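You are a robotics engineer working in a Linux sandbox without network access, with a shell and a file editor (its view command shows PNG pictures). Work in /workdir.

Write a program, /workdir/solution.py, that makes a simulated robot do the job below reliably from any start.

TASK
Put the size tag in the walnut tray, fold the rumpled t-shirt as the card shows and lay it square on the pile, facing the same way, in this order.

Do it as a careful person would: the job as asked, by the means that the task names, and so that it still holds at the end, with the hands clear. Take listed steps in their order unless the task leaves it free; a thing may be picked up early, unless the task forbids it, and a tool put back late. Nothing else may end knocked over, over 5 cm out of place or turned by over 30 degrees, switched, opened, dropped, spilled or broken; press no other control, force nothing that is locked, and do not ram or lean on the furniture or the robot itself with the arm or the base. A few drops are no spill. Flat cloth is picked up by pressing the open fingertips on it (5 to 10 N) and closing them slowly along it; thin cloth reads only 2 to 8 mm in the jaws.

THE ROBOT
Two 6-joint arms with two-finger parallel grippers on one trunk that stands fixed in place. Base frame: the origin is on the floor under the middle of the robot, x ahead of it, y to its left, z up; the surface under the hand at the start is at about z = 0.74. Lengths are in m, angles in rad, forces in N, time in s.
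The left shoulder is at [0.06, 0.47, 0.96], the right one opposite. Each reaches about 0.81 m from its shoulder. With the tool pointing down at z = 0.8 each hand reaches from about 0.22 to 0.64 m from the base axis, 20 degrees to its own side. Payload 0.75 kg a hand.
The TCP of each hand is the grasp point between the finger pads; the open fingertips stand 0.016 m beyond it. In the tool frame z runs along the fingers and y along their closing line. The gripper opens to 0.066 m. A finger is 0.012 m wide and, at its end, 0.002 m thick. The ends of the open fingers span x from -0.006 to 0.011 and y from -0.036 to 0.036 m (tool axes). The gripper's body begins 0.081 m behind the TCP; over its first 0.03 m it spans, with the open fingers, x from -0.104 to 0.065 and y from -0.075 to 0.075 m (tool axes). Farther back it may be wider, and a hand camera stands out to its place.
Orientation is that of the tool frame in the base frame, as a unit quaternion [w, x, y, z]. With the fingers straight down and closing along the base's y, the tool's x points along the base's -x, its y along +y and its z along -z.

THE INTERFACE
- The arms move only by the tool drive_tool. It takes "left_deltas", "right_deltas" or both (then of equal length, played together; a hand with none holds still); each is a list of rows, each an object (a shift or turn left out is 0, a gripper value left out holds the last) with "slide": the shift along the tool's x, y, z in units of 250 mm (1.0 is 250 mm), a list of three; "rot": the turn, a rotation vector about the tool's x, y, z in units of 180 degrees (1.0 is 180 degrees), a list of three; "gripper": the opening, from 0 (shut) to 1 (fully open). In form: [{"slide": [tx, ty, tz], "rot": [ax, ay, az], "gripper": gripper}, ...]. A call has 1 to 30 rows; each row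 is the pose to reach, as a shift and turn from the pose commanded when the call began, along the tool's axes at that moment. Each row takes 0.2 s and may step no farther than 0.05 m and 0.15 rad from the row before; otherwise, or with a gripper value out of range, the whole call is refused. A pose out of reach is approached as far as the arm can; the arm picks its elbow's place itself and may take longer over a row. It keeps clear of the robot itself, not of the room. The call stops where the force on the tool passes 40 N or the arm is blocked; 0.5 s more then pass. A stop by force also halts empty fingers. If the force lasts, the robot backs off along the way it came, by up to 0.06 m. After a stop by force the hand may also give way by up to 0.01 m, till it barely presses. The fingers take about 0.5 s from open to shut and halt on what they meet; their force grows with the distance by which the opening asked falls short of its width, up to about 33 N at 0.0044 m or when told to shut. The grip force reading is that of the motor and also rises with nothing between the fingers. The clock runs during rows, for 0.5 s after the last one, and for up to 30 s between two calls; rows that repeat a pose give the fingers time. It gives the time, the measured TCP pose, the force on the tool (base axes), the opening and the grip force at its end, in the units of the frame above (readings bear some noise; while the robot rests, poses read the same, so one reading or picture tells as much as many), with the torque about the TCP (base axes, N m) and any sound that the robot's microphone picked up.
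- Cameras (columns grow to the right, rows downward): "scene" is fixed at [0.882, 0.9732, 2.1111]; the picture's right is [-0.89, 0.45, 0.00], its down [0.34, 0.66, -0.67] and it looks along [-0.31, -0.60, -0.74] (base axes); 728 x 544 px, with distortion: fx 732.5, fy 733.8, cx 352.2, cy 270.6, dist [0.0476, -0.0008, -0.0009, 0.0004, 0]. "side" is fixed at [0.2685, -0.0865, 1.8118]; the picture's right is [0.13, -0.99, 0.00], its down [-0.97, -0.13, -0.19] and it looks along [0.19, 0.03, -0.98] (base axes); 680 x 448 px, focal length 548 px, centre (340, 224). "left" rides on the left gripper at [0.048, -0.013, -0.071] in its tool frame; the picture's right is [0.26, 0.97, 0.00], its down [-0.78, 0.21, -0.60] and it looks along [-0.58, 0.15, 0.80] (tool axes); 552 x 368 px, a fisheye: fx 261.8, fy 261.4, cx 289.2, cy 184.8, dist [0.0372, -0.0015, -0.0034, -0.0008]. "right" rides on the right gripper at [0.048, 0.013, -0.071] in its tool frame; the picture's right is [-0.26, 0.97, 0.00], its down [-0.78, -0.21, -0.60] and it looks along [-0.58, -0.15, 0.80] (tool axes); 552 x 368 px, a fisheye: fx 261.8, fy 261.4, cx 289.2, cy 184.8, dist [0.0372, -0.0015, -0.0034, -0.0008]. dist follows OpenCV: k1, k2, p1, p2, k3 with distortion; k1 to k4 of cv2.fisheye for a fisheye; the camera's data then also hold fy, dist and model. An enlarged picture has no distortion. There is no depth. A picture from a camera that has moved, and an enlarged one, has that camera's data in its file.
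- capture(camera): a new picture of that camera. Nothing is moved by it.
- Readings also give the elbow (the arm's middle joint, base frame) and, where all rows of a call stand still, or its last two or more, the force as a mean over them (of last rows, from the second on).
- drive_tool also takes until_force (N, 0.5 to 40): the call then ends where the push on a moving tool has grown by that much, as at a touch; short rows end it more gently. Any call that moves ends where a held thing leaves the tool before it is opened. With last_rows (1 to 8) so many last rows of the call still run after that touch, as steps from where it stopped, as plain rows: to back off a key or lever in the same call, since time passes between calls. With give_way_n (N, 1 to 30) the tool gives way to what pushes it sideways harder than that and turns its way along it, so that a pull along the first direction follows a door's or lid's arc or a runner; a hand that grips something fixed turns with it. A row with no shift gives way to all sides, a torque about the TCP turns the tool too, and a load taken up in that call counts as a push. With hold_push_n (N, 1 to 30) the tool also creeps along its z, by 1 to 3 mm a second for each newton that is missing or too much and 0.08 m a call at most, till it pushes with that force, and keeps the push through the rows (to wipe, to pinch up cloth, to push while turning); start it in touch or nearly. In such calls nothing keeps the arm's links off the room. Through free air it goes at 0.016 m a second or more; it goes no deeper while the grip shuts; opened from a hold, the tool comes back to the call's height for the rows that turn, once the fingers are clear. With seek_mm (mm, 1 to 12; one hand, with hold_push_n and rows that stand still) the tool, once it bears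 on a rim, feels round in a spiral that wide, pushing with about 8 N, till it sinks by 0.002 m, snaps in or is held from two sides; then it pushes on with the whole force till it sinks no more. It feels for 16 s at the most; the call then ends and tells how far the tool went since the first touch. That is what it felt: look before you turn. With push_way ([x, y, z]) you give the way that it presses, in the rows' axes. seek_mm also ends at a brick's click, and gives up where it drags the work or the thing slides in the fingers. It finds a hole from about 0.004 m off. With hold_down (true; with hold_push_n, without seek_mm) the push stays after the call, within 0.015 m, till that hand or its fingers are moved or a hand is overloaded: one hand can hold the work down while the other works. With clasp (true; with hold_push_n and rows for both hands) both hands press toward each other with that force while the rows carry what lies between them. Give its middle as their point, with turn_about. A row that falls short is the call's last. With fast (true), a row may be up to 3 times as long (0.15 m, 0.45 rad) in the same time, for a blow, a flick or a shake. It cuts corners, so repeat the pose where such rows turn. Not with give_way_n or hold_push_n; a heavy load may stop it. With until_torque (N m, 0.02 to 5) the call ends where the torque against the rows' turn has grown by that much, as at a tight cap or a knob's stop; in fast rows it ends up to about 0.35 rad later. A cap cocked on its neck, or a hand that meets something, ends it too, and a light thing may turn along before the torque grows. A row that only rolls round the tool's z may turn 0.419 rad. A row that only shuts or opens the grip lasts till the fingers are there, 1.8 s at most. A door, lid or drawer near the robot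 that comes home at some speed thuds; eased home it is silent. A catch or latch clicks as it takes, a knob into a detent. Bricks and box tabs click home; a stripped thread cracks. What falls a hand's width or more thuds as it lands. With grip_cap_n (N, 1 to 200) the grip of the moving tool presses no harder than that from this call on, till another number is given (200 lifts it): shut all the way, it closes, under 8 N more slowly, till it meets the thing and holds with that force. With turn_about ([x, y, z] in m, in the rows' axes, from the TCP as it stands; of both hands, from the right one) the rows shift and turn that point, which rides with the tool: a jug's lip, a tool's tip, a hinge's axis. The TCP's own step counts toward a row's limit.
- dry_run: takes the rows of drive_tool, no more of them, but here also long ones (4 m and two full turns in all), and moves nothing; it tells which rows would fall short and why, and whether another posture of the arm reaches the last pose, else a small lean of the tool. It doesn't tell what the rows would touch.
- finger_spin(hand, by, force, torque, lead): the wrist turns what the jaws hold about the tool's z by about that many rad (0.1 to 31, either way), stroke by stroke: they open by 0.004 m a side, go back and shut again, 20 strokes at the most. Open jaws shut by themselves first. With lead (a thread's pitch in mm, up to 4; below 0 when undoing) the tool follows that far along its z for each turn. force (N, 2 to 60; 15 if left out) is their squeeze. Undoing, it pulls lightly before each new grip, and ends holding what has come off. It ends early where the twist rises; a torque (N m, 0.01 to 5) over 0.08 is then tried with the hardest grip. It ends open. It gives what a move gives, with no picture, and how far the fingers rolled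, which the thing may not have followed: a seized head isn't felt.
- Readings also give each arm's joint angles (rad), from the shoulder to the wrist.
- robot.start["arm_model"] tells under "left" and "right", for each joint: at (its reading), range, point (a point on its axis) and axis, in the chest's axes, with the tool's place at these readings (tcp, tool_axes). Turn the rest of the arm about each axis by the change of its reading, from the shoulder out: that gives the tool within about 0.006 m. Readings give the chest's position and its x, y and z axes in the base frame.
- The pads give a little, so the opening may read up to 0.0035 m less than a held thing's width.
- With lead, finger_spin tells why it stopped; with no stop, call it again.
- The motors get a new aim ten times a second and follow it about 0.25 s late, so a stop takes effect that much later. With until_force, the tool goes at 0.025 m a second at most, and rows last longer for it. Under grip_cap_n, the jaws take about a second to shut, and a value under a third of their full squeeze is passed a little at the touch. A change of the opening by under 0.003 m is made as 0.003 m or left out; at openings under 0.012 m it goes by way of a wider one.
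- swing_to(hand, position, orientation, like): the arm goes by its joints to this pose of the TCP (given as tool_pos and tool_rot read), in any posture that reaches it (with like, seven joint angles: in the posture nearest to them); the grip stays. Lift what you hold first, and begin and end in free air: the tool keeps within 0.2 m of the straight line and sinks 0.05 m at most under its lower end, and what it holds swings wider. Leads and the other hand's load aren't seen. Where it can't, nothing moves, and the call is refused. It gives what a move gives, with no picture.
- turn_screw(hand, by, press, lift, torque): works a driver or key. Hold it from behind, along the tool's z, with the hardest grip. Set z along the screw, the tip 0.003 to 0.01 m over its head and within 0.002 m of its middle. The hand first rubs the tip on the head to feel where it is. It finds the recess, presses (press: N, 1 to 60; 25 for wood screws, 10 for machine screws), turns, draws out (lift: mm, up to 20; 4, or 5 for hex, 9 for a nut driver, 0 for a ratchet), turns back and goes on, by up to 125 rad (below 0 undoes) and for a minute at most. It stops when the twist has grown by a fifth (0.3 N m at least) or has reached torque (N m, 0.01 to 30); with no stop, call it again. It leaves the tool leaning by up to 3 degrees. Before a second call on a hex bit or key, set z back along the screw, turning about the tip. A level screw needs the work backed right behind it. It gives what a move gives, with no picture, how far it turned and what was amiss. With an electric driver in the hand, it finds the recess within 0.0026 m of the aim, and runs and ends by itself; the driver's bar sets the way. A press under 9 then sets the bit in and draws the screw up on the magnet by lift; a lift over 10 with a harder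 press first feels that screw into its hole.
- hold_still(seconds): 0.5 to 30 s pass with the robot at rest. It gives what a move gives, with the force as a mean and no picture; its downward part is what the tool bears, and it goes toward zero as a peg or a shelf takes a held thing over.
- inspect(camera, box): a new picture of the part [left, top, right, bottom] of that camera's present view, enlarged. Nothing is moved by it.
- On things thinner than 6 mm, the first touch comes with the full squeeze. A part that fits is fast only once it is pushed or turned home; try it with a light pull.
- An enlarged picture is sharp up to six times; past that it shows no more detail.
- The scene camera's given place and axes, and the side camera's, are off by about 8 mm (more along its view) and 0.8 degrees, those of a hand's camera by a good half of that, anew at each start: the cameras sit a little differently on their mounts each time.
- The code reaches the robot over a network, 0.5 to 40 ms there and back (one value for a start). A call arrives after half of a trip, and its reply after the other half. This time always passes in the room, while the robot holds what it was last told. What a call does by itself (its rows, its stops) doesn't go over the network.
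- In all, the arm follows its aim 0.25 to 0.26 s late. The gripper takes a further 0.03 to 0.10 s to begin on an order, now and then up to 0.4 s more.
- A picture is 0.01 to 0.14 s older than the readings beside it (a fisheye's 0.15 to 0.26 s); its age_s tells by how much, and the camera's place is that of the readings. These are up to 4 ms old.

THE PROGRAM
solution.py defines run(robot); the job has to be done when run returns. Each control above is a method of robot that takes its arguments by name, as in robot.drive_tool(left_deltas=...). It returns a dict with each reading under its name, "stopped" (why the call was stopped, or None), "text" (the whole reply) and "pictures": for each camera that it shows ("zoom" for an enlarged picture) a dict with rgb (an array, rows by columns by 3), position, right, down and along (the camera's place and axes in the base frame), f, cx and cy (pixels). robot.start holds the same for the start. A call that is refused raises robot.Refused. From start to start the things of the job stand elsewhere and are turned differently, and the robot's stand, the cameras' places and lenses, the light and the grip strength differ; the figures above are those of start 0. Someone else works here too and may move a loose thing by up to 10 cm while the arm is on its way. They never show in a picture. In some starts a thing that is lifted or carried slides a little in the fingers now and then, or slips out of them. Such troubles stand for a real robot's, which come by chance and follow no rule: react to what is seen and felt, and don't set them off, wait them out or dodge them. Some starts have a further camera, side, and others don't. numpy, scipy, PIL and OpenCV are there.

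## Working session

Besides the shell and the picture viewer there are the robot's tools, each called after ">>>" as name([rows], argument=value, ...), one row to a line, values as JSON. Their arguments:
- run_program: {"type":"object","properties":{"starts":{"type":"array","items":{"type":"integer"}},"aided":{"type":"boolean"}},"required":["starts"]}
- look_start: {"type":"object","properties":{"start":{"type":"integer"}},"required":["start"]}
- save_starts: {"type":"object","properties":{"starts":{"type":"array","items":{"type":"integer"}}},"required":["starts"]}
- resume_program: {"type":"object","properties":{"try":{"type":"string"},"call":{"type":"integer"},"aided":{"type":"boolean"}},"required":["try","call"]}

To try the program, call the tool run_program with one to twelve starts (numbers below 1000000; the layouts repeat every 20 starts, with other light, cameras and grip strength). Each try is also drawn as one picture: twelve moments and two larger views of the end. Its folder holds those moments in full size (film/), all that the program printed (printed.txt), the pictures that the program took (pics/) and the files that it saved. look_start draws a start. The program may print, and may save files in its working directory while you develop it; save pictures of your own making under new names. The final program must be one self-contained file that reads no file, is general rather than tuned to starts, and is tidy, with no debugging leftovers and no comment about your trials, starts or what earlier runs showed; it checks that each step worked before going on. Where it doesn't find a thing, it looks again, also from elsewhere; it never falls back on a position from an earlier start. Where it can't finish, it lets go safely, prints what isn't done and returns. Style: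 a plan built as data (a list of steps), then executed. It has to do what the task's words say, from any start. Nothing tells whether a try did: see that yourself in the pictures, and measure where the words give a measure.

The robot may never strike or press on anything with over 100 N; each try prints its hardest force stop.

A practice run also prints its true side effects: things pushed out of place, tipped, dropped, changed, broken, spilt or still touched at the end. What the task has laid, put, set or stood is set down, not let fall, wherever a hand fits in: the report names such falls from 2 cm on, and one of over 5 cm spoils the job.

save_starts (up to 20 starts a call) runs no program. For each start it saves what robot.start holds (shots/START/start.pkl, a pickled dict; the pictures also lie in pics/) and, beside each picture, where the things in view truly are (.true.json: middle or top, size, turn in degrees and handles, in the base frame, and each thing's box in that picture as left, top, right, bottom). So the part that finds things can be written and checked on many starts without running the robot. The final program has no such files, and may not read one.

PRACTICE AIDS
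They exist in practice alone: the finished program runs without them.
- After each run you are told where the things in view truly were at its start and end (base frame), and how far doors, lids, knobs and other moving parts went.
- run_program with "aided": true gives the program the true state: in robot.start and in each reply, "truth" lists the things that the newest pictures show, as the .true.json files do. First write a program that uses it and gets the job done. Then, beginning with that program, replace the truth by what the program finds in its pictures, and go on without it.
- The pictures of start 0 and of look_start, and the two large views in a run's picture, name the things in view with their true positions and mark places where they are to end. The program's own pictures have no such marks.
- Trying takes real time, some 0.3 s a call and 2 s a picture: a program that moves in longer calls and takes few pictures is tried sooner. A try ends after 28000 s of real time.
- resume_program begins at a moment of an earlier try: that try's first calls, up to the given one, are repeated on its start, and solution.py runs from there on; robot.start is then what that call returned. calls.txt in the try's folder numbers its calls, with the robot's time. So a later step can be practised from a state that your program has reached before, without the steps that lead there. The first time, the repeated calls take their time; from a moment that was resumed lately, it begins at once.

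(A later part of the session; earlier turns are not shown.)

```bash
cd /workdir/dev; cat parts/40_body.py parts/50_cloth.py
```

```text
# ---------------------------------------------------------------- moving


class Body:
    """Moves both hands through true poses, clear of each other and of the room, and takes their pictures."""

    LEANS = np.mgrid[-22:23, -22:23].reshape(2, -1).T * 0.06
    LEANS = np.pad(LEANS[np.argsort(np.linalg.norm(LEANS, axis=1))], ((0, 0), (4, 0)))

    def __init__(self, robot):
        self.robot, self.state = robot, robot.start
        self.arms = {hand: Arm(hand) for hand in HANDS}
        self.asked = {hand: self.reading(hand) for hand in HANDS}
        self.grips = {hand: 1.0 for hand in HANDS}
        self.unsure = set()
        self.room = {"stand": (Box((-0.2, 0), 0, (0.77, 2)), 0.835), "table": (Box((0, 0), 0, (4, 4)), TABLE)}

    def reading(self, hand):
        return np.array(self.state[hand + "_tool_pos"], float), from_quaternion(self.state[hand + "_tool_rot"])

    def pose(self, hand):
        return self.arms[hand].true_pose(*self.reading(hand))

    def aim(self, hand):
        return self.arms[hand].true_pose(*self.asked[hand])

    def opening(self, hand):
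        return self.state[hand + "_opening"]

    def view(self, hand):
        return View(hand, self.arms[hand], self.robot.capture(camera=hand)["pictures"][hand], *self.reading(hand))

    def clear(self, poses, grip):
        middles, radii = hand_balls(poses, grip)
        gaps = [np.hypot(np.maximum(box.distance(middles[..., :2]), 0), np.maximum(middles[..., 2] - top, 0)) for box, top in self.room.values()]
        return (np.min(gaps, axis=0) > radii + 0.003).all(-1)

    def fits(self, hand, poses, grip):
        return self.arms[hand].reaches(poses) & self.clear(poses, grip)

    def eased(self, hand, pose, grip):
        """The pose with the least further lean that brings it within reach and clear of the room, or None."""
        for leans in np.split(self.LEANS, [1, 120, 600]):
            good = self.fits(hand, pose + leans, grip)
            if good.any():
                return pose + leans[good.argmax()]
        return None

    def move(self, ways, grip=None, step=0.045, rest=0):
        """Takes each hand through its poses, all in step. False if the robot stopped on the way."""
        width = max(self.grips[hand] for hand in ways) if grip is None else grip
        rows, last = [], {hand: self.aim(hand) for hand in ways}
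        for goals in zip(*ways.values()):
            goals = dict(zip(ways, goals))
            rows += [self._settled(wanted, width) for wanted in self._between(last, goals, step)]
            last = goals
        return self._drive(rows + rows[-1:] * rest, grip)

    def nudge(self, poses, step=0.007):
        """A short, slow move straight to these poses, for working in touch."""
        return self._drive(self._between({hand: self.aim(hand) for hand in poses}, poses, step), None)

    def arrive(self, hand, pose, grip=None):
        """Comes down onto a pose, making up for the arm's sag."""
        if not self.move({hand: [shifted(pose, 0.045 * UP), shifted(pose, 0.022 * UP)]}, grip):
            return False
        return self.nudge({hand: shifted(pose, self.aim(hand)[:3] - self.pose(hand)[:3])}, 0.008)

    def bear_down(self, hand, give):
        """Lowers a hand until what it bears on keeps it this far above its aim."""
        free = self.pose(hand)[2] - self.aim(hand)[2]
        for _ in range(10):
            missing = give - (self.pose(hand)[2] - self.aim(hand)[2] - free)
            if missing < 0.0015:
                return True
            if not self.nudge({hand: shifted(self.aim(hand), -(missing + 0.001) * UP)}):
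                break
        return False

    def alone(self, hand, pose, grip):
        """Takes one hand to a pose while the other gets out of its way."""
        return self.move({h: [pose if h == hand else mirrored(h, *PARKED)] for h in HANDS}, grip, rest=1)

    def set_grip(self, hands, grip):
        return self._drive([{hand: self.aim(hand) for hand in hands}], grip)

    def let_go(self, hands, grip, wipe=None):
        """Opens, strokes pinched cloth flat by wipe, and draws back along the fingers."""
        self.set_grip(hands, grip)
        if wipe is not None:
            self.move({h: [shifted(self.aim(h), at(wipe, 0.003))] for h in hands}, step=0.02)
        backs = {h: backed(self.aim(h), 0.03) for h in hands}
        self.move({h: [back, shifted(back, 0.08 * UP)] for h, back in backs.items()})

    def _settled(self, wanted, grip):
        """The wanted poses, leaning as far as reach, the room and the other hand make it needful."""
        poses = {hand: wanted[hand] if hand in wanted else self.aim(hand) for hand in HANDS}
        across = np.r_[np.zeros(4), unit(poses["right"][:2] - poses["left"][:2])]
        for lean in np.arange(0, 0.9, 0.06):
            poses.update({hand: self.eased(hand, pose + SIGN[hand] * lean * across, grip) for hand, pose in wanted.items()})
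            if any(pose is None for pose in poses.values()):
                break
            if hands_gap(poses["left"], poses["right"], grip) > 0.008:
                return {hand: poses[hand] for hand in wanted}
        raise Failed("no room or reach for " + " and ".join(f"the {h} hand at {np.round(p[:3], 2)}" for h, p in wanted.items()))

    @staticmethod
    def _between(start, end, step):
        spans = {hand: end[hand] - start[hand] for hand in end}
        count = max(max(np.linalg.norm(s[:3]) / step, np.linalg.norm(s[3:]) / 0.13) for s in spans.values())
        count = max(1, int(np.ceil(count)))
        return [{hand: start[hand] + i / count * span for hand, span in spans.items()} for i in range(1, count + 1)]

    def _drive(self, rows, grip):
        """Sends rows of true poses, split where a step would be too long for the robot."""
        path = [{hand: self.asked[hand] for hand in rows[0]}]
        for row in rows:
            start, end = path[-1], {hand: self.arms[hand].frame_to_ask(pose) for hand, pose in row.items()}
            hops = {hand: (end[hand][0] - pos, rotvec_of(rot.T @ end[hand][1])) for hand, (pos, rot) in start.items()}
            count = 1 + int(max(max(np.linalg.norm(d) / 0.0495, np.linalg.norm(r) / 0.149) for d, r in hops.values()))
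            for part in np.arange(1, count + 1) / count:
                path.append({h: (start[h][0] + part * d, start[h][1] @ turn(part * r)) for h, (d, r) in hops.items()})
        return all(self._call(path[i : i + 30], grip) for i in range(1, len(path), 30))

    def _call(self, path, grip):
        calls = {}
        for hand in path[0]:
            pos, rot = self.asked[hand]
            frames = [row[hand] for row in path]
            deltas = [{"slide": (rot.T @ (p - pos) / 0.25).tolist(), "rot": (rotvec_of(rot.T @ r) / np.pi).tolist()} for p, r in frames]
            calls[hand + "_deltas"] = deltas if grip is None else [dict(delta, gripper=float(grip)) for delta in deltas]
            self.grips[hand] = self.grips[hand] if grip is None else grip
        self.state = self.robot.drive_tool(**calls)
        astray = any(np.linalg.norm(self.reading(hand)[0] - pos) > 0.035 for hand, (pos, _) in path[-1].items())
        if self.state["stopped"] or astray:
            self.asked.update({hand: self.reading(hand) for hand in path[-1]})
            self.unsure.update(path[-1])
            return False
        self.asked.update(path[-1])
        return True

    def realign(self):
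        """After a stop, makes the robot's commanded pose the one that is reckoned with here."""
        while self.unsure:
            hand = self.unsure.pop()
            pos, rot = self.asked[hand]
            quaternion = np.roll(Rotation.from_matrix(rot).as_quat(), 1)
            like = list(self.state[hand + "_joint angles"])
            with suppress(self.robot.Refused):
                self.state = self.robot.swing_to(hand=hand, position=pos.tolist(), orientation=quaternion.tolist(), like=like)


def mirrored(hand, x, y, z, yaw, lean, middle=0.0):
    """A pose given for the left hand, or its mirror image about y = middle for the right one."""
    s = SIGN[hand]
    return pose_at((x, middle + s * y), z, s * yaw, lean * way(s * yaw))


PARKED = (0.36, 0.36, 1.0, -0.7, 0.0)
OVERHEAD = [(0.33, 0.16, 1.09, -1.65, -0.2), (0.45, 0.15, 1.09, -1.55, 0.2)]
SURVEY = [
    (0.28, 0.14, 1.03, -0.4, -0.15),
    (0.40, 0.15, 1.08, -0.9, 0.0),
    (0.52, 0.14, 1.02, -0.5, 0.45),
    (0.40, 0.17, 0.95, -1.2, 0.1),
    (0.46, 0.30, 1.03, -0.9, 0.0),
    (0.44, 0.44, 1.08, 0.0, -0.05),
    (0.33, 0.36, 0.96, 0.3, 0.0),
    (0.26, 0.44, 1.08, -0.1, -0.25),
    (0.30, 0.28, 1.10, -0.7, -0.35),
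]


# ---------------------------------------------------------------- handling cloth


def level_poses(body, hand, xy, z, ridge, grip, turning=0.0):
    """Poses with both fingertips on a surface about xy, and how far each is from upright and from closing across ridge."""
    bearing = body.arms[hand].bearing(xy)
    yaw, lean = (a.ravel() for a in np.meshgrid(bearing + np.arange(-2.4, 2.41, 0.1), np.arange(-0.72, 0.9, 0.04)))
    poses = level(xy, z, yaw, lean)
    good = body.fits(hand, poses, grip) & body.arms[hand].reaches(shifted(poses, -0.012 * UP))
    cost = np.abs(wrap(yaw - ridge, np.pi)) + 0.5 * np.abs(lean) + 0.05 * np.abs(yaw - bearing)
    cost += np.maximum(np.abs(yaw + turning - bearing) - 2.2, 0)
    return poses[good], cost[good]


def pinch_poses(body, spots, z, grip, turning=0.0):
    """The best poses for pinching at each hand's spot (place, heading of the ridge to be raised), or None."""
    options = {hand: level_poses(body, hand, xy, z, ridge, grip, turning) for hand, (xy, ridge) in spots.items()}
    if any(len(cost) == 0 for _, cost in options.values()):
        return None
    if len(spots) == 1:
        return {hand: poses[cost.argmin()] for hand, (poses, cost) in options.items()}
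    (left, left_cost), (right, right_cost) = options["left"], options["right"]
    order = np.argsort(left_cost[:, None] ** 2 + right_cost**2, axis=None)[:60000]
    for chunk in np.array_split(order, 1 + len(order) // 1500):
        i, j = np.divmod(chunk, len(right))
        good = hands_gap(left[i], right[j], grip) > 0.016
        if good.any():
            return {"left": left[i[good.argmax()]], "right": right[j[good.argmax()]]}
    return None


def press_down(body, poses, grip, firm=0.0028):
    """Lowers the open fingertips from just above their poses until each hand bears on the surface."""
    body.move({h: [shifted(p, 0.04 * UP), shifted(p, 0.024 * UP), shifted(p, 0.008 * UP)] for h, p in poses.items()}, grip)
    goals = {h: shifted(p, body.aim(h)[:3] - body.pose(h)[:3] - 0.002 * UP) for h, p in poses.items()}
    for _ in range(4):
        before = {h: body.pose(h)[2] - body.aim(h)[2] for h in goals}
        if not body.nudge(goals):
            return
        lag = {h: body.pose(h)[2] - body.aim(h)[2] - before[h] for h in goals}
        TRACE("press", {h: (body.pose(h)[:3] - poses[h][:3], round(float(lag[h]), 4), body.state[h + "_force"]) for h in goals})
        goals = {h: shifted(body.aim(h), -0.004 * UP) for h in goals if lag[h] < firm}
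        if not goals:
            return


def pinch(body, spots, z=TABLE, grip=0.5, turning=0.0, least=0.0007):
    """Pinches the cloth at each hand's spot; a hand that gets less than least tries again, wider."""
    poses = pinch_poses(body, spots, z, grip, turning)
    if poses is None:
        raise Failed("the cloth lies out of reach")
    TRACE("poses", poses)
    body.move({h: [raised(p, z + 0.13)] for h, p in poses.items()}, grip)
    for attempt in range(3):
        press_down(body, poses, min(grip + 0.12 * attempt, 1.0), 0.0028 + 0.0006 * attempt)
        for _ in range(3):
            if body.set_grip(list(poses), 0.0) and all(body.opening(h) < 0.02 for h in poses):
                break
        TRACE("pinch", body.state["clock"], {h: (body.opening(h), body.pose(h)[:3] - poses[h][:3]) for h in poses})
        poses = {h: p for h, p in poses.items() if body.opening(h) < least}
        if not poses or attempt == 2:
            break
        body.set_grip(list(poses), grip)
        body.nudge({h: shifted(body.aim(h), 0.03 * UP) for h in poses}, 0.02)
    if any(body.opening(hand) < 0.0007 for hand in spots):
        raise Failed("the fingers got no cloth")


def lay_course(length, room=1.0, drag=0.025, low=0.02):
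    """Distances from the end and heights that lay hanging cloth out flat behind the hands."""
    course = [(0.95 * length + drag, length + 0.045), (0.86 * length + drag, length - 0.015), (0.66 * length + 0.7 * drag, 0.62 * length + 0.01)]
    course += [(0.29 * length, 0.19 * length + 0.012), (0.146 * length, low + 0.017), (0, low)]
    return [(-min(back, room), up) for back, up in course]


def drape(body, end, line, toward, course, z=TABLE, span=None, stretch=0.005):
    """Lifts the edge that both hands hold, turns it to the heading line (right hand to left) and takes it through a course."""
    held = {h: body.pose(h)[:2] for h in HANDS}
    start, first = heading(held["left"] - held["right"]), (held["left"] + held["right"]) / 2
    turning, half = wrap(line - start), np.linalg.norm(held["left"] - held["right"]) / 2
    span = half + stretch if span is None else span / 2
    top, height = (first + end + course[0][0] * toward) / 2, z + course[0][1] + 0.015 - TABLE
    lift, lay = {}, {}
    for hand in HANDS:
        pose, side = body.aim(hand), SIGN[hand]
        bearing = body.arms[hand].bearing(end + side * span * way(line))
        yaw = bearing + np.clip(pose[3] + turning - bearing, -2.3, 2.3)
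        lift[hand] = [shifted(pose, 0.055 * UP)]
        for part, go, rise in ((0.0, 0.2, 0.55), (0.25, 0.6, 0.9), (1.0, 1.0, 1.0)):
            xy = first + go * (top - first) + side * (half + go * (span - half)) * way(start + part * turning)
            lift[hand].append(pose_at(xy, TABLE + rise * height, pose[3] + part * (yaw - pose[3]), (1 - go) * pose[4:]))
        lay[hand] = [pose_at(end + out * toward + side * span * way(line), z + up, yaw) for out, up in course]
    done = body.move({h: lift[h] + lay[h] for h in HANDS}, step=0.04)
    TRACE("draped", done, [body.opening(h) for h in HANDS], {h: body.pose(h) - lay[h][-1] for h in HANDS})
    if not done:
        passed = sum(z + up > body.pose("left")[2] for _, up in course[:-1])
        body.move({h: lay[h][passed:] for h in HANDS}, step=0.04)
    return done
```

```bash
cd /workdir/dev; cat parts/70_fold.py parts/80_plan.py
```

```text
# ---------------------------------------------------------------- folding the shirt

HALFWAY, FIRST_SIDE, SECOND_SIDE = -0.203, -0.1, 0.088
LAST_FOLD = [(-0.015, 0.36), (-0.03, 0.31), (-0.09, 0.255), (-0.135, 0.225), (-0.175, 0.171)]
LAST_FOLD += [(-0.145, 0.166), (-0.085, 0.116), (-0.037, 0.066), (0, 0.028)]


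def frame_of_shirt(scene):
    if scene.shirt is None or scene.shirt.frame is None:
        raise Failed("the shirt's print doesn't show")
    return scene.shirt.frame


def pull_by_corners(scene):
    """Takes two corners on the near side and lays the shirt out away from the robot, which turns it over."""
    body, y, tips = scene.body, scene.middle(), scene.shirt.tips
    pairs = [(a, b) for a, b in product(tips, tips) if a[0][1] - b[0][1] > 0.08]
    pairs.sort(key=lambda p: p[1][0][1] - p[0][0][1] + 1.5 * (p[0][0][0] + p[1][0][0]) + 0.05 * (p[0][2] + p[1][2]))
    for pair in pairs:
        spots = {hand: (xy + 0.012 * way(inward), inward) for hand, (xy, inward, _) in zip(HANDS, pair)}
        if pinch_poses(body, spots, TABLE, 0.55):
            TRACE("corners", spots)
            pinch(body, spots, grip=0.55)
            x = min(max(0.655, scene.edge + 0.4), scene.farthest(y))
            drape(body, vec(x, y), np.pi / 2, vec(1, 0), lay_course(0.39, x - 0.245), span=0.31)
            return body.let_go(HANDS, 0.45)
    raise Failed("the shirt shows no two corners within reach")


def pull_by_shoulders(scene):
    """Lifts the shirt by its shoulders, so that it hangs out, and lays it down with the collar towards the robot."""
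    body, shirt, y = scene.body, scene.shirt, scene.middle()
    across = 0.11 if shirt.lower_edge()[0] < -0.28 else 0.072
    spots = {hand: (shirt.shoulder(-SIGN[hand], across), shirt.frame.angle + np.pi / 2) for hand in HANDS}
    pinch(body, spots, grip=0.45, turning=wrap(np.pi - shirt.frame.angle))
    far = min(scene.farthest(y), 0.68)
    x, span = max(0.25, far - 0.39, scene.edge + 0.05), max(np.linalg.norm(spots["left"][0] - spots["right"][0]) + 0.008, 2 * across)
    drape(body, vec(x, y), np.pi / 2, vec(-1, 0), lay_course(0.385, far - x), span=span)
    body.let_go(HANDS, 0.35, vec(-0.025, 0))


def spread(scene):
    scene.body.room.pop("heap", None)
    if scene.shirt is None:
        scene.see_shirt(np.clip(scene.heap[:, 1].mean(), -0.08, 0.08))
    frame = scene.shirt.frame
    if frame and abs(wrap(frame.angle - np.pi)) < 1.9:
        pull_by_shoulders(scene)
    else:
        pull_by_corners(scene)


def is_spread(scene):
    scene.see_shirt(scene.middle())
    shirt, frame = scene.shirt, frame_of_shirt(scene)
    wide = shirt.covers(HALFWAY, vec(-0.135, 0.135))
    return wide and shirt.distortion < 0.25 and shirt.lower_edge()[0] < -0.28 and abs(wrap(frame.angle - np.pi)) < 0.6


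def fold_hem(scene):
    """Lifts the shirt along its waist and lays it down doubled, the hem under the collar."""
    body, frame = scene.body, frame_of_shirt(scene)
    pinch(body, {hand: (frame.world(HALFWAY - SIGN[hand] * 0.0045, -SIGN[hand] * 0.13), frame.angle + np.pi / 2) for hand in HANDS}, grip=0.42)
    drape(body, vec(max(0.52, scene.edge + 0.26), scene.middle()), np.pi / 2, vec(1, 0), lay_course(0.21, drag=0.05))
    body.let_go(HANDS, 0.35, vec(0.025, 0))


def doubled(shirt, longest):
    if shirt.frame is None:
        return False
    place, slope, stray = shirt.lower_edge()
    return 0.187 < -place < longest and abs(slope) < 0.16 and stray < 0.012


def hem_folded(scene):
    scene.see_shirt(scene.middle())
    return doubled(scene.shirt, 0.224)


def seam_of(shirt, across):
    """Where to pinch along a side fold, so that both hands get all layers: by the collar, and by the lower edge."""
    fold = shirt.lower_edge()[0]
    return min(-0.034, 2 * fold - HEM - 0.013, shirt.extent(across)[1] - 0.016), shirt.extent(0.96 * across)[0] + 0.018


def seam_spots(frame, across, seam):
    return {hand: (frame.world(along, across), frame.angle) for hand, along in zip(("right", "left"), seam)}


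def pinch_seam(body, frame, across, seam, turning):
    TRACE("seam", across, seam)
    pinch(body, seam_spots(frame, across, seam), TABLE, 0.72, turning, least=0.004)


def squared(shirt):
    """The shirt's frame, turned halfway to its lower edge."""
    angle = shirt.frame.angle - 0.5 * shirt.lower_edge()[1]
    return shirt.frame.moved(shirt.frame.world(*PRINT_MIDDLE) - PRINT_MIDDLE[0] * way(angle), angle)


def fold_side(scene):
    """Lifts the shirt along one side's fold, turns it and lays it down with that side and sleeve underneath."""
    body, _ = scene.body, frame_of_shirt(scene)
    seam = seam_of(scene.shirt, FIRST_SIDE)
    pinch_seam(body, squared(scene.shirt), FIRST_SIDE, seam, np.pi / 2)
    x, y = max(0.285, scene.edge + 0.02), 0.065 + (seam[0] - seam[1]) / 2
    course = lay_course(0.3, min(scene.farthest(y), 0.6) - x, 0.03, 0.024)
    drape(body, vec(x, y), np.pi / 2, vec(-1, 0), course, stretch=0.004)
    body.let_go(HANDS, 0.4, vec(-0.025, 0))


def side_folded(scene):
    scene.see_shirt(0.08)
    return doubled(scene.shirt, 0.228) and scene.shirt.covers(-0.11, vec(-0.07, 0.12))


def lay_on_pile(scene):
    """Lifts the shirt along the other side's fold and lays it on the pile in a Z: side and sleeve first, the front over them."""
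    body = scene.body
    scene.top = top = scene.see_pile(scene.see_shirt(0.03)) or Box(scene.pile.world(PILE_SIZE[0] / 2, 0), scene.pile.angle)
    frame_of_shirt(scene)
    seam, frame = seam_of(scene.shirt, SECOND_SIDE), squared(scene.shirt)
    pinch_seam(body, frame, SECOND_SIDE, seam, wrap(top.angle - frame.angle))
    drape(body, top.world(np.mean(seam), 0.068), top.angle + np.pi, top.axes[1], LAST_FOLD, PILE_TOP, stretch=0.004)
    body.let_go(HANDS, 0.4, 0.02 * top.axes[1])


def lies_square(scene):
    views = scene.overhead(scene.pile.middle[1])
    chart = scene.chart(views, PILE_TOP + 0.012, scene.pile.middle, 0.27)
    blobs = chart.grid.blobs(chart.grid.opened(chart.cloth, 0.002), 0.02)
    if not blobs:
        return False
    scene.shirt = Shirt(chart, blobs[0])
    frame = frame_of_shirt(scene)
    offset, beyond = scene.top.local(frame.world(*PRINT_MIDDLE)) - PRINT_MIDDLE, scene.pile.distance(scene.shirt.outline).max()
    TRACE("see", "laid", scene.shirt, offset, np.degrees(wrap(frame.angle - scene.top.angle)), beyond)
    return np.abs(offset).max() < 0.02 and abs(wrap(frame.angle - scene.top.angle)) < 0.12 and beyond < 0.04


# ---------------------------------------------------------------- the plan


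def all_found(scene):
    return None not in (scene.tag, scene.tray, scene.pile) and scene.heap is not None


def park(scene):
    scene.views([{}])


def parked(scene):
    return all(scene.body.pose(hand)[2] > CARRYING for hand in HANDS)


# A step whose check fails is taken again, from the step called back if it names one, until its tries are used up.
Step = namedtuple("Step", "key goal action check tries back", defaults=[None])
PLAN = [
    Step("survey", "find the tag, the tray, the shirt and the pile", Scene.survey, all_found, 3),
    Step("pass", "bring the size tag within reach of the tray", pass_tag, tag_within_reach, 4),
    Step("stow", "put the size tag in the tray", stow_tag, tag_stowed, 4, "pass"),
    Step("clear", "slide the tray aside", move_tray_aside, tray_aside, 3),
    Step("spread", "spread the shirt", spread, is_spread, 5),
    Step("hem", "fold the hem to the collar", fold_hem, hem_folded, 3, "spread"),
    Step("side", "fold one side and sleeve in", fold_side, side_folded, 3, "spread"),
    Step("fetch", "bring the pile within reach of both hands", fetch_pile, pile_fetched, 4),
    Step("lay", "fold the other side in and lay the shirt square on the pile", lay_on_pile, lies_square, 1),
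    Step("pile", "put the pile back in its place", return_pile, pile_back, 3),
    Step("tray", "put the tray back in its place", move_tray_back, tray_back, 3),
    Step("park", "take the hands clear", park, parked, 2),
]


def get_clear(body):
    """After a step that broke off: opens what is shut and lifts what is low."""
    low = [hand for hand in HANDS if body.pose(hand)[2] < CARRYING - 0.03 or body.grips[hand] == 0]
    if low:
        body.let_go(low, 0.8)


def succeeds(step, scene):
    """Takes a step, and then looks at what came of it."""
    troubles = (Failed, scene.body.robot.Refused)
    TRACE("step", step.key, scene.body.state["clock"])
    try:
        step.action(scene)
    except troubles as trouble:
        print(f"Trying to {step.goal}: {trouble}.")
        with suppress(*troubles):
            get_clear(scene.body)
    try:
        return step.check(scene)
    except troubles as trouble:
        print(f"After trying to {step.goal}: {trouble}.")
        return False


def run(robot):
    scene, keys = Scene(Body(robot)), [step.key for step in PLAN]
    failures, done, index = Counter(), {}, 0
    while index < len(PLAN):
        step = PLAN[index]
        done[step.key] = succeeds(step, scene)
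        TRACE("result", step.key, done[step.key])
        failures[step.key] += not done[step.key]
        if not done[step.key] and failures[step.key] < step.tries:
            index = keys.index(step.back or step.key)
        elif all_found(scene):
            index += 1
        else:
            break
    left_undone = [step.goal for step in PLAN if not done.get(step.key)]
    print("Not done: " + "; ".join(left_undone) + "." if left_undone else "The job is done.")
```

```bash
cd /workdir/dev; cat parts/55_scene.py parts/36_shirt.py; cat parts/10_geometry.py
```

```text
# ---------------------------------------------------------------- keeping track


class Scene:
    """Where things were last seen, and the ways of looking again."""

    def __init__(self, body):
        self.body, self.eyes, self.surveys = body, None, 0
        self.edge = self.left_end = self.card = None
        self.tag = self.tray = self.pile = self.heap = self.shirt = None
        self.tag_set_down, self.top, self.homes = False, None, {}

    def views(self, stations):
        """A picture from each of some poses, given by hand."""
        body, views = self.body, []
        for poses in stations:
            ways = {h: [poses.get(h, mirrored(h, *PARKED))] for h in HANDS}
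            if not body.move(ways, 1.0, rest=1):
                body.move(ways, 1.0, rest=1)
            body.realign()
            views += [body.view(hand) for hand in poses]
        TRACE("views", views)
        return views

    def both(self, rows, y=0.0):
        return self.views([{hand: mirrored(hand, *row, y) for hand in HANDS} for row in rows])

    def overhead(self, y):
        near = sum(self.body.aim(hand)[0] for hand in HANDS) < 0.8
        return self.both(OVERHEAD if near else OVERHEAD[::-1], y)

    def close_up(self, xy, z):
        """Two pictures of a place, as steeply as the nearer hand can take them."""
        hand = "left" if xy[1] > 0 else "right"
        bearing, stations = self.body.arms[hand].bearing(xy), []
        tilts = np.array(sorted(np.arange(-0.5, 0.9, 0.05), key=abs))[:, None]
        for yaw in bearing + np.sign(self.body.aim(hand)[3] - bearing + 1e-9) * vec(0.9, -0.7):
            places = xy - 0.25 * np.sin(tilts) * way(bearing) + 0.03 * way(yaw)
            poses = np.c_[places, z + 0.25 * np.cos(tilts), yaw + 0 * tilts, tilts * way(bearing) - 0.25 * way(yaw)]
            stations.append({hand: poses[self.body.fits(hand, poses, 1.0).argmax()]})
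        return self.views(stations)

    def chart(self, views, z, xy=None, radius=0.2):
        """The views laid on the plane at height z: about one place, or over all of the table."""
        grid = Grid((0.12, 0.95), (-0.72, 0.6), 0.003) if xy is None else Grid.around(xy, radius)
        return Chart(grid, views, self.eyes, z)

    def survey(self):
        """Calibrates the arms and finds all things; each time from a little elsewhere."""
        views = self.both(SURVEY, (0.0, -0.04, 0.04)[self.surveys % 3])
        self.surveys += 1
        self.eyes = {hand: Eye([view for view in views if view.hand == hand]) for hand in HANDS}
        calibrate(views, {hand: eye.field for hand, eye in self.eyes.items()})
        chart = self.chart(views, TABLE + 0.002)
        (self.edge, self.left_end), self.card = find_table(chart), find_card(chart)
        if self.card:
            for height in (0.05, 0.12, 0.19, 0.265):
                back = 0.56 * (height - 0.05)
                tier = Box(self.card.world(back / 2, 0), self.card.angle, (0.2 - back, max(self.card.size[1], 0.43)))
                self.body.room["card", height] = (tier, TABLE + height)
        self.put("pile", find_pile(self.chart(views, PILE_TOP - 0.017)), PILE_TOP)
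        self.put("tray", find_tray(self.chart(views, TRAY_RIM - 0.004)), TRAY_RIM)
        if self.pile and self.tray:
            heap = chart.grid.blobs(chart.footprint & (self.pile.distance(chart.grid.xy) > 0.015), 0.005)
            if heap:
                self.heap = chart.grid.outline(heap[0])
                self.body.room["heap"] = (Box(chart.grid.xy[heap[0]].mean(0), 0, (0.11, 0.11)), TABLE + 0.1)
            self.tag = self.tag_in(views)
        TRACE("survey", self.edge, self.left_end, self.card, self.pile, self.tray, self.tag)

    def put(self, name, box, top):
        setattr(self, name, box)
        if box:
            self.body.room[name] = (box, top)

    def support(self, xy):
        """The height of what a small thing at this place rests on."""
        return PILE_TOP if self.pile.distance(xy) < 0 else TRAY_FLOOR if self.tray.distance(xy) < 0 else TABLE

    def tag_in(self, views, xy=None, radius=0.12):
        if xy is None:
            chart = self.chart(views, PILE_TOP + TAG_HEIGHT)
            tag = find_tag(chart, self.pile.distance(chart.grid.xy) < 0)
            chart = self.chart(views, TABLE + TAG_HEIGHT)
            tag = tag or find_tag(chart, chart.grid.xy[..., 0] > self.edge)
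            return tag and self.tag_in(views, tag.middle, 0.04)
        chart = self.chart(views, self.support(xy) + TAG_HEIGHT, xy, radius + 0.07)
        tag = find_tag(chart, np.linalg.norm(chart.grid.xy - xy, axis=2) < radius)
        return self.tag_in(views, tag.middle, 0.03) if tag and radius > 0.05 else tag

    def see_tag(self, views=None):
        """Looks for the tag where it should be, and then everywhere."""
        tag = self.tag_in(views or self.close_up(self.tag.middle, self.support(self.tag.middle)), self.tag.middle)
        if tag is None:
            views = self.both(SURVEY[1::2])
            self.see_tray(views)
            tag = self.tag_in(views)
        if tag is None:
            raise Failed("the size tag is not to be seen")
        self.tag = tag
        TRACE("see", "tag", tag)

    def see_tray(self, views=None):
        """Looks for the tray where it should be, and then everywhere."""
        views = views or self.close_up(self.tray.middle, TRAY_RIM)
        tray = find_tray(self.chart(views, TRAY_RIM - 0.004, self.tray.middle, 0.25))
        tray = tray or find_tray(self.chart(self.both(SURVEY[1::2]), TRAY_RIM - 0.004))
        if tray is None:
            raise Failed("the tray is not to be seen")
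        self.put("tray", Box(tray.middle, self.tray.angle + wrap(tray.angle - self.tray.angle, np.pi / 2), TRAY_SIZE), TRAY_RIM)
        TRACE("see", "tray", self.tray)

    def see_pile(self, views=None):
        """Fits the pile's outline anew, and gives the frame of the top shirt's print if that shows."""
        for attempt in range(2):
            views = self.both(SURVEY[1::2]) if attempt else views or self.close_up(self.pile.middle, PILE_TOP)
            chart = self.chart(views, PILE_TOP - 0.017, self.pile.middle, 0.27)
            grid, usual = chart.grid, self.pile.distance(chart.grid.xy) < 0
            blobs = grid.blobs(grid.opened(chart.cloth, 0.002), 0.02)
            if blobs:
                blob = max(blobs, key=lambda blob: (blob & usual).sum())
                middle = grid.xy[blob].mean(0) if grid.area(blob) < 0.055 else self.pile.middle
                pile = Box(middle, self.pile.angle, PILE_SIZE).fitted(grid.outline(blob))
                if np.abs(pile.size - PILE_SIZE).max() < 0.06:
                    self.put("pile", Box(pile.middle, pile.angle, PILE_SIZE), PILE_TOP)
                    chart = self.chart(views, PILE_TOP, pile.middle)
                    frame, match, _ = find_print(chart, pile.distance(chart.grid.xy) < 0)
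                    TRACE("see", "pile", pile, frame, round(match, 2))
                    return frame if match > 0.65 else None
        raise Failed("the pile is not to be seen")

    def see_shirt(self, y):
        """Finds the largest piece of cloth beside the pile, and gives the views."""
        for shift in (0.0, -0.08, 0.08):
            views = self.overhead(y + shift)
            chart = Chart(Grid((0.14, 0.82), (y - 0.42, y + 0.42)), views, self.eyes, TABLE + 0.005)
            beside = self.pile.distance(chart.grid.xy) > 0.012
            blobs = chart.grid.blobs(chart.grid.opened(chart.cloth & beside, 0.002), 0.012)
            if blobs:
                self.shirt = Shirt(chart, blobs[0])
                TRACE("see", "shirt", self.shirt)
                return views
        raise Failed("the shirt is not to be seen")

    def middle(self):
        """The y about which the shirt is spread."""
        return float(np.clip(self.homes.get("pile", self.pile).rim()[:, 1].max() + 0.22, 0.0, 0.06))

    def farthest(self, y):
        """How far ahead cloth can be laid about this y."""
        if self.card is None:
            return 0.69
        foot = self.card.world(-0.1, vec(-0.5, 0.5) * max(self.card.size[1], 0.43))
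        return min(0.69, np.interp([y - 0.15, y + 0.15], foot[:, 1], foot[:, 0]).min() - 0.02)


# ---------------------------------------------------------------- the shirt

# The shirt's own frame: its origin is the back of the neck, "along" runs from the hem up, "across" to the left of that.
HEM, HALF_WIDTH, COLLAR_TIP = -0.415, 0.155, (0.0135, 0.054)
PRINT_MIDDLE = vec(-0.11, 0)
PRINT = [  # the signpost and its caption: along from and to, across from and to, how white
    (-0.165, -0.1455, -0.049, 0.049, 0.75),
    (-0.14, -0.132, -0.017, 0.017, 1),
    (-0.132, -0.0565, -0.004, 0.004, 1),
    (-0.1065, -0.0875, -0.0235, 0.036, 1),
    (-0.084, -0.063, -0.037, 0.0235, 1),
]


def print_model(points):
    """How white the print is at these points of the shirt's own frame."""
    along, across = np.moveaxis(points, -1, 0)
    depths = [np.minimum(np.minimum(along - a, b - along), np.minimum(across - c, d - across)) for a, b, c, d, _ in PRINT]
    return np.max([white[4] * np.clip(0.5 + depth / 0.005, 0, 1) for depth, white in zip(depths, PRINT)], axis=0)


def find_print(chart, mask):
    """The shirt's own frame as its print tells it, how well the print matches, and how much it is distorted."""
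    grid = chart.grid
    green = np.median(chart.green[mask])
    ink = np.float32(np.clip((0.85 * green - chart.green) / (0.6 * green), 0, 1) * (grid.distance(mask) < -0.006))
    ink = cv2.GaussianBlur(ink, (0, 0), 0.001 / grid.cell)
    middle = np.unravel_index(cv2.blur(ink, (int(0.12 / grid.cell),) * 2).argmax(), ink.shape)
    reach = int(0.08 / grid.cell)
    crop = tuple(slice(max(i - 2 * reach, 0), i + 2 * reach) for i in middle)
    offsets = np.dstack(np.mgrid[-reach : reach + 1, -reach : reach + 1]) * grid.cell
    best = (-np.inf, None, None)
    for angle in np.arange(0, 2 * np.pi, np.pi / 30):
        model = print_model(Box((0, 0), angle).local(offsets) + PRINT_MIDDLE)
        match = cv2.filter2D(ink[crop], -1, np.float32(model - 0.3), borderType=cv2.BORDER_CONSTANT)
        if match.max() > best[0]:
            best = (match.max(), grid.xy[crop][np.unravel_index(match.argmax(), match.shape)], angle)
    points = Grid((-0.064, 0.062), (-0.058, 0.059)).xy.reshape(-1, 2)
    model = print_model(points + PRINT_MIDDLE)
    upright = Box(best[1], best[2]).axes

    def seen(x):
        return grid.read(ink, best[1] + 0.05 * x[:2] + points @ (np.eye(2) + x[2:].reshape(2, 2)) @ upright)

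    x = least_squares(lambda x: np.r_[seen(x - 1) - model, 6 * (x[2:] - 1)], np.ones(6), diff_step=0.01, max_nfev=20).x - 1
    (a, b), (c, d) = np.eye(2) + x[2:].reshape(2, 2)
    frame = Box(best[1] + 0.05 * x[:2], wrap(best[2] + np.arctan2(b - c, a + d)))
    match = float(unit(seen(x) - seen(x).mean()) @ unit(model - model.mean()))
    return Box(frame.world(*-PRINT_MIDDLE), frame.angle), match, float(max(abs(a - 1), abs(d - 1), abs(b + c)))


class Shirt:
    """The shirt as it lies just now. Its frame is None unless the print shows."""

    def __init__(self, chart, mask):
        self.grid, self.mask, self.outline = chart.grid, mask, chart.grid.outline(mask)
        frame, self.match, self.distortion = find_print(chart, mask)
        self.frame = frame if self.match > 0.65 else None
        footprint = self.grid.blobs(self.grid.opened(chart.footprint & (self.grid.distance(mask) < 0.005), 0.002))
        self.tips = find_tips(self.grid, footprint[0] if footprint else mask)

    def __repr__(self):  # DEV
        try:  # DEV
            more = self.frame and (np.round(self.lower_edge(), 4), [round(1000 * self.extent(w)[1]) for w in (-0.08, 0, 0.08, 0.1, 0.12)])  # DEV
        except Failed:  # DEV
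            more = "narrow"  # DEV
        return f"Shirt({self.match:.2f} {self.distortion:.2f} {self.frame} {more})"  # DEV

    def covers(self, along, across):
        return bool((self.grid.read(self.mask, self.frame.world(along, across)) > 0.5).all())

    def extent(self, across):
        """From where to where the cloth reaches along the line at this distance from the middle."""
        along = np.arange(-0.5, 0.1, 0.001)
        along = along[self.grid.read(self.mask, self.frame.world(along, across)) > 0.5]
        if len(along) == 0:
            raise Failed("the shirt is not spread")
        return along[0], along[-1]

    def lower_edge(self, width=0.07):
        """The hem or fold across from the collar: its place, its slope, and how far it strays from straight."""
        across = np.linspace(-width, width, 19)
        along = np.array([self.extent(a)[0] for a in across])
        slope, place = np.polyfit(across, along, 1)
        return place, slope, np.abs(along - slope * across - place).max()

    def collar_tip(self, side):
        points, usual = self.frame.local(self.outline), vec(COLLAR_TIP[0], side * COLLAR_TIP[1])
        near = points[np.linalg.norm(points - usual, axis=1) < 0.025]
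        return near[np.argmax(near @ (1, 0.2 * side))] if len(near) else usual

    def shoulder(self, side, across):
        """A spot just inside the shoulder's edge."""
        tip = self.collar_tip(side)
        across = tip[1] + side * (across - COLLAR_TIP[1])
        return self.frame.world(min(self.extent(across)[1], tip[0] - 0.012) - 0.018, across)


"""Puts the size tag in the tray, folds the t-shirt as the card shows and lays it on the pile.

The arms first calibrate themselves from their hand cameras. Every later step looks at the table
from above, acts on what it sees and checks the result.
"""
from collections import Counter, namedtuple
from contextlib import suppress
from itertools import combinations, product

import cv2
import numpy as np
from scipy import ndimage
from scipy.optimize import least_squares, minimize
from scipy.spatial.transform import Rotation

HANDS = ("left", "right")
SIGN = {"left": 1, "right": -1}
TABLE = 0.74
PILE_TOP, PILE_SIZE = TABLE + 0.042, (0.208, 0.18)
TRAY_FLOOR, TRAY_RIM, TRAY_SIZE = TABLE + 0.005, TABLE + 0.022, (0.13, 0.13)
TAG_HEIGHT, TAG_SIZE = 0.018, (0.09, 0.04)
TAG_ZONES = (0.058, 0.022), (0.082, 0.032), TAG_SIZE, (0.106, 0.056)  # its lettering, the bare margin, its brim and what lies around it
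UP = np.array([0.0, 0.0, 1.0])


class Failed(Exception):
    """A step can't be finished."""


# ---------------------------------------------------------------- geometry


def vec(*values):
    return np.array(values, float)


def unit(v):
    return np.asarray(v, float) / (np.linalg.norm(v, axis=-1, keepdims=True) + 1e-12)


def at(xy, z):
    return vec(xy[0], xy[1], z)


def heading(v):
    return float(np.arctan2(v[1], v[0]))


def way(angle):
    return vec(np.cos(angle), np.sin(angle))


def wrap(angle, period=2 * np.pi):
    return (angle + period / 2) % period - period / 2


def turn(rotvec):
    """The rotation matrix of a rotation vector, or one for each row."""
    rotvec = np.asarray(rotvec, float)
    return cv2.Rodrigues(rotvec)[0] if rotvec.ndim == 1 else Rotation.from_rotvec(rotvec).as_matrix()


def rotvec_of(rot):
    return Rotation.from_matrix(rot).as_rotvec()


def from_quaternion(q):
    return Rotation.from_quat(np.roll(q, -1)).as_matrix()


def pose_at(xy, z, yaw, lean=(0.0, 0.0)):
    """A tool pose as six numbers: place, the heading of the hand's front, and the fingers' lean from straight down."""
    return vec(xy[0], xy[1], z, yaw, lean[0], lean[1])


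def frame_of(pose):
    lean = turn(pose[..., [5, 4, 3]] * [1, -1, 0])
    return pose[..., :3], lean @ turn(pose[..., 3:4] * UP) @ np.diag([-1.0, 1.0, -1.0])


def pose_of(pos, rot):
    lean = unit(rot[:2, 2]) * np.arccos(np.clip(-rot[2, 2], -1, 1))
    return pose_at(pos, pos[2], heading(-turn([-lean[1], lean[0], 0]) @ rot[:, 0]), lean)


def level(xy, z, yaw, lean):
    """Poses with both fingertips at height z about xy, the fingers leaning towards the hand's front."""
    yaw, lean = np.broadcast_arrays(yaw, lean)
    ahead = np.c_[np.cos(yaw), np.sin(yaw)]
    height = z + 0.016 * np.cos(lean) + 0.006 * np.abs(np.sin(lean))
    return np.c_[xy - 0.016 * np.sin(lean)[:, None] * ahead, height, yaw, lean[:, None] * ahead]


def shifted(pose, by):
    return pose + np.r_[by, np.zeros(6 - len(by))]


def raised(pose, z):
    return np.r_[pose[:2], z, pose[3:]]


def backed(pose, by):
    """A pose drawn back along its fingers."""
    return shifted(pose, -by * frame_of(pose)[1][:, 2])


def hand_balls(poses, grip):
    """Balls that cover a hand but for its fingertips: their middles at each pose, and their radii."""
    half = 0.033 * grip
    balls = [(0, k * (half + 0.006), -0.035, 0.018) for k in (1, -1)]
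    balls += [(0, k * max(half + 0.017, 0.03), -0.082, 0.026) for k in (1, -1)] + [(0, k * 0.06, -0.096, 0.021) for k in (1, -1)]
    balls += [(0, 0, -0.08, 0.033), (0, 0, -0.125, 0.04), (0, 0, -0.2, 0.042), (0.048, 0, -0.078, 0.02), (-0.083, 0, -0.107, 0.032)]
    pos, rot = frame_of(poses)
    return pos[..., None, :] + np.array(balls)[:, :3] @ np.swapaxes(rot, -1, -2), np.array(balls)[:, 3]


def hands_gap(left, right, grip):
    (a, radii), (b, _) = hand_balls(left, grip), hand_balls(right, grip)
    return (np.linalg.norm(a[..., :, None, :] - b[..., None, :, :], axis=-1) - radii - radii[:, None]).min((-1, -2))


class Arm:
    """One arm's kinematics, with the errors of its joint readings and of its camera's mount."""

    UPPER, FORE, HAND = 0.30594, 0.3, 0.2

    def __init__(self, hand):
        self.shoulder = vec(0.06, 0.47 * SIGN[hand], 0.96)
        self.errors = np.zeros(12)

    def bearing(self, pos):
        return heading(pos[:2] - self.shoulder[:2])

    def forward(self, q):
        waist = turn(UP * q[0])
        upper = waist @ turn([0, q[1], 0])
        fore = upper @ turn([0, q[2], 0])
        rot = fore @ turn(UP * q[3]) @ turn([0, q[4], 0]) @ turn(UP * q[5])
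        return self.shoulder + self.UPPER * upper[:, 2] + self.FORE * fore[:, 2] + self.HAND * rot[:, 2], rot

    def inverse(self, pos, rot):
        x, y, z = (pos - self.HAND * rot[..., 2] - self.shoulder).T
        span = np.minimum(np.sqrt(x * x + y * y + z * z), self.UPPER + self.FORE - 1e-6)
        inner = np.arccos((span**2 + self.UPPER**2 - self.FORE**2) / (2 * span * self.UPPER))
        bend = np.arccos((span**2 - self.UPPER**2 - self.FORE**2) / (2 * self.UPPER * self.FORE))
        waist, upper = np.arctan2(y, x), np.arctan2(np.hypot(x, y), z) - inner
        m = (turn(np.multiply.outer(-upper - bend, (0, 1, 0))) @ turn(np.multiply.outer(-waist, UP)) @ rot).T
        pitch = np.arccos(np.clip(m[2, 2], -1, 1))
        return np.array([waist, upper, bend, np.arctan2(m[2, 1], m[2, 0]), pitch, np.arctan2(m[1, 2], -m[0, 2])]).T

    def true_pose(self, pos, rot):
        pose = pose_of(*self.forward(self.inverse(pos, rot) + self.errors[:6]))
        pose[3] = self.bearing(pose) + wrap(pose[3] - self.bearing(pose))
        return pose

    def frame_to_ask(self, pose):
        return self.forward(self.inverse(*frame_of(pose)) - self.errors[:6])

    def reaches(self, poses):
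        q = (self.inverse(*frame_of(poses)) - self.errors[:6]).T
        return (q[1] < 1.375) & (q[2] > 0.34) & (abs(q[3]) < 2.0) & (0.25 < q[4]) & (q[4] < 2.12) & (abs(q[5]) < 2.9)

    def camera(self, view, errors=None):
        """The true place and axes (as rows) of the hand camera that took a view."""
        errors = self.errors if errors is None else errors
        pos, rot = self.forward(view.joints + errors[:6])
        return pos + rot @ (view.mount_place + errors[9:]), view.mount_axes @ (rot @ turn(errors[6:9])).T
```

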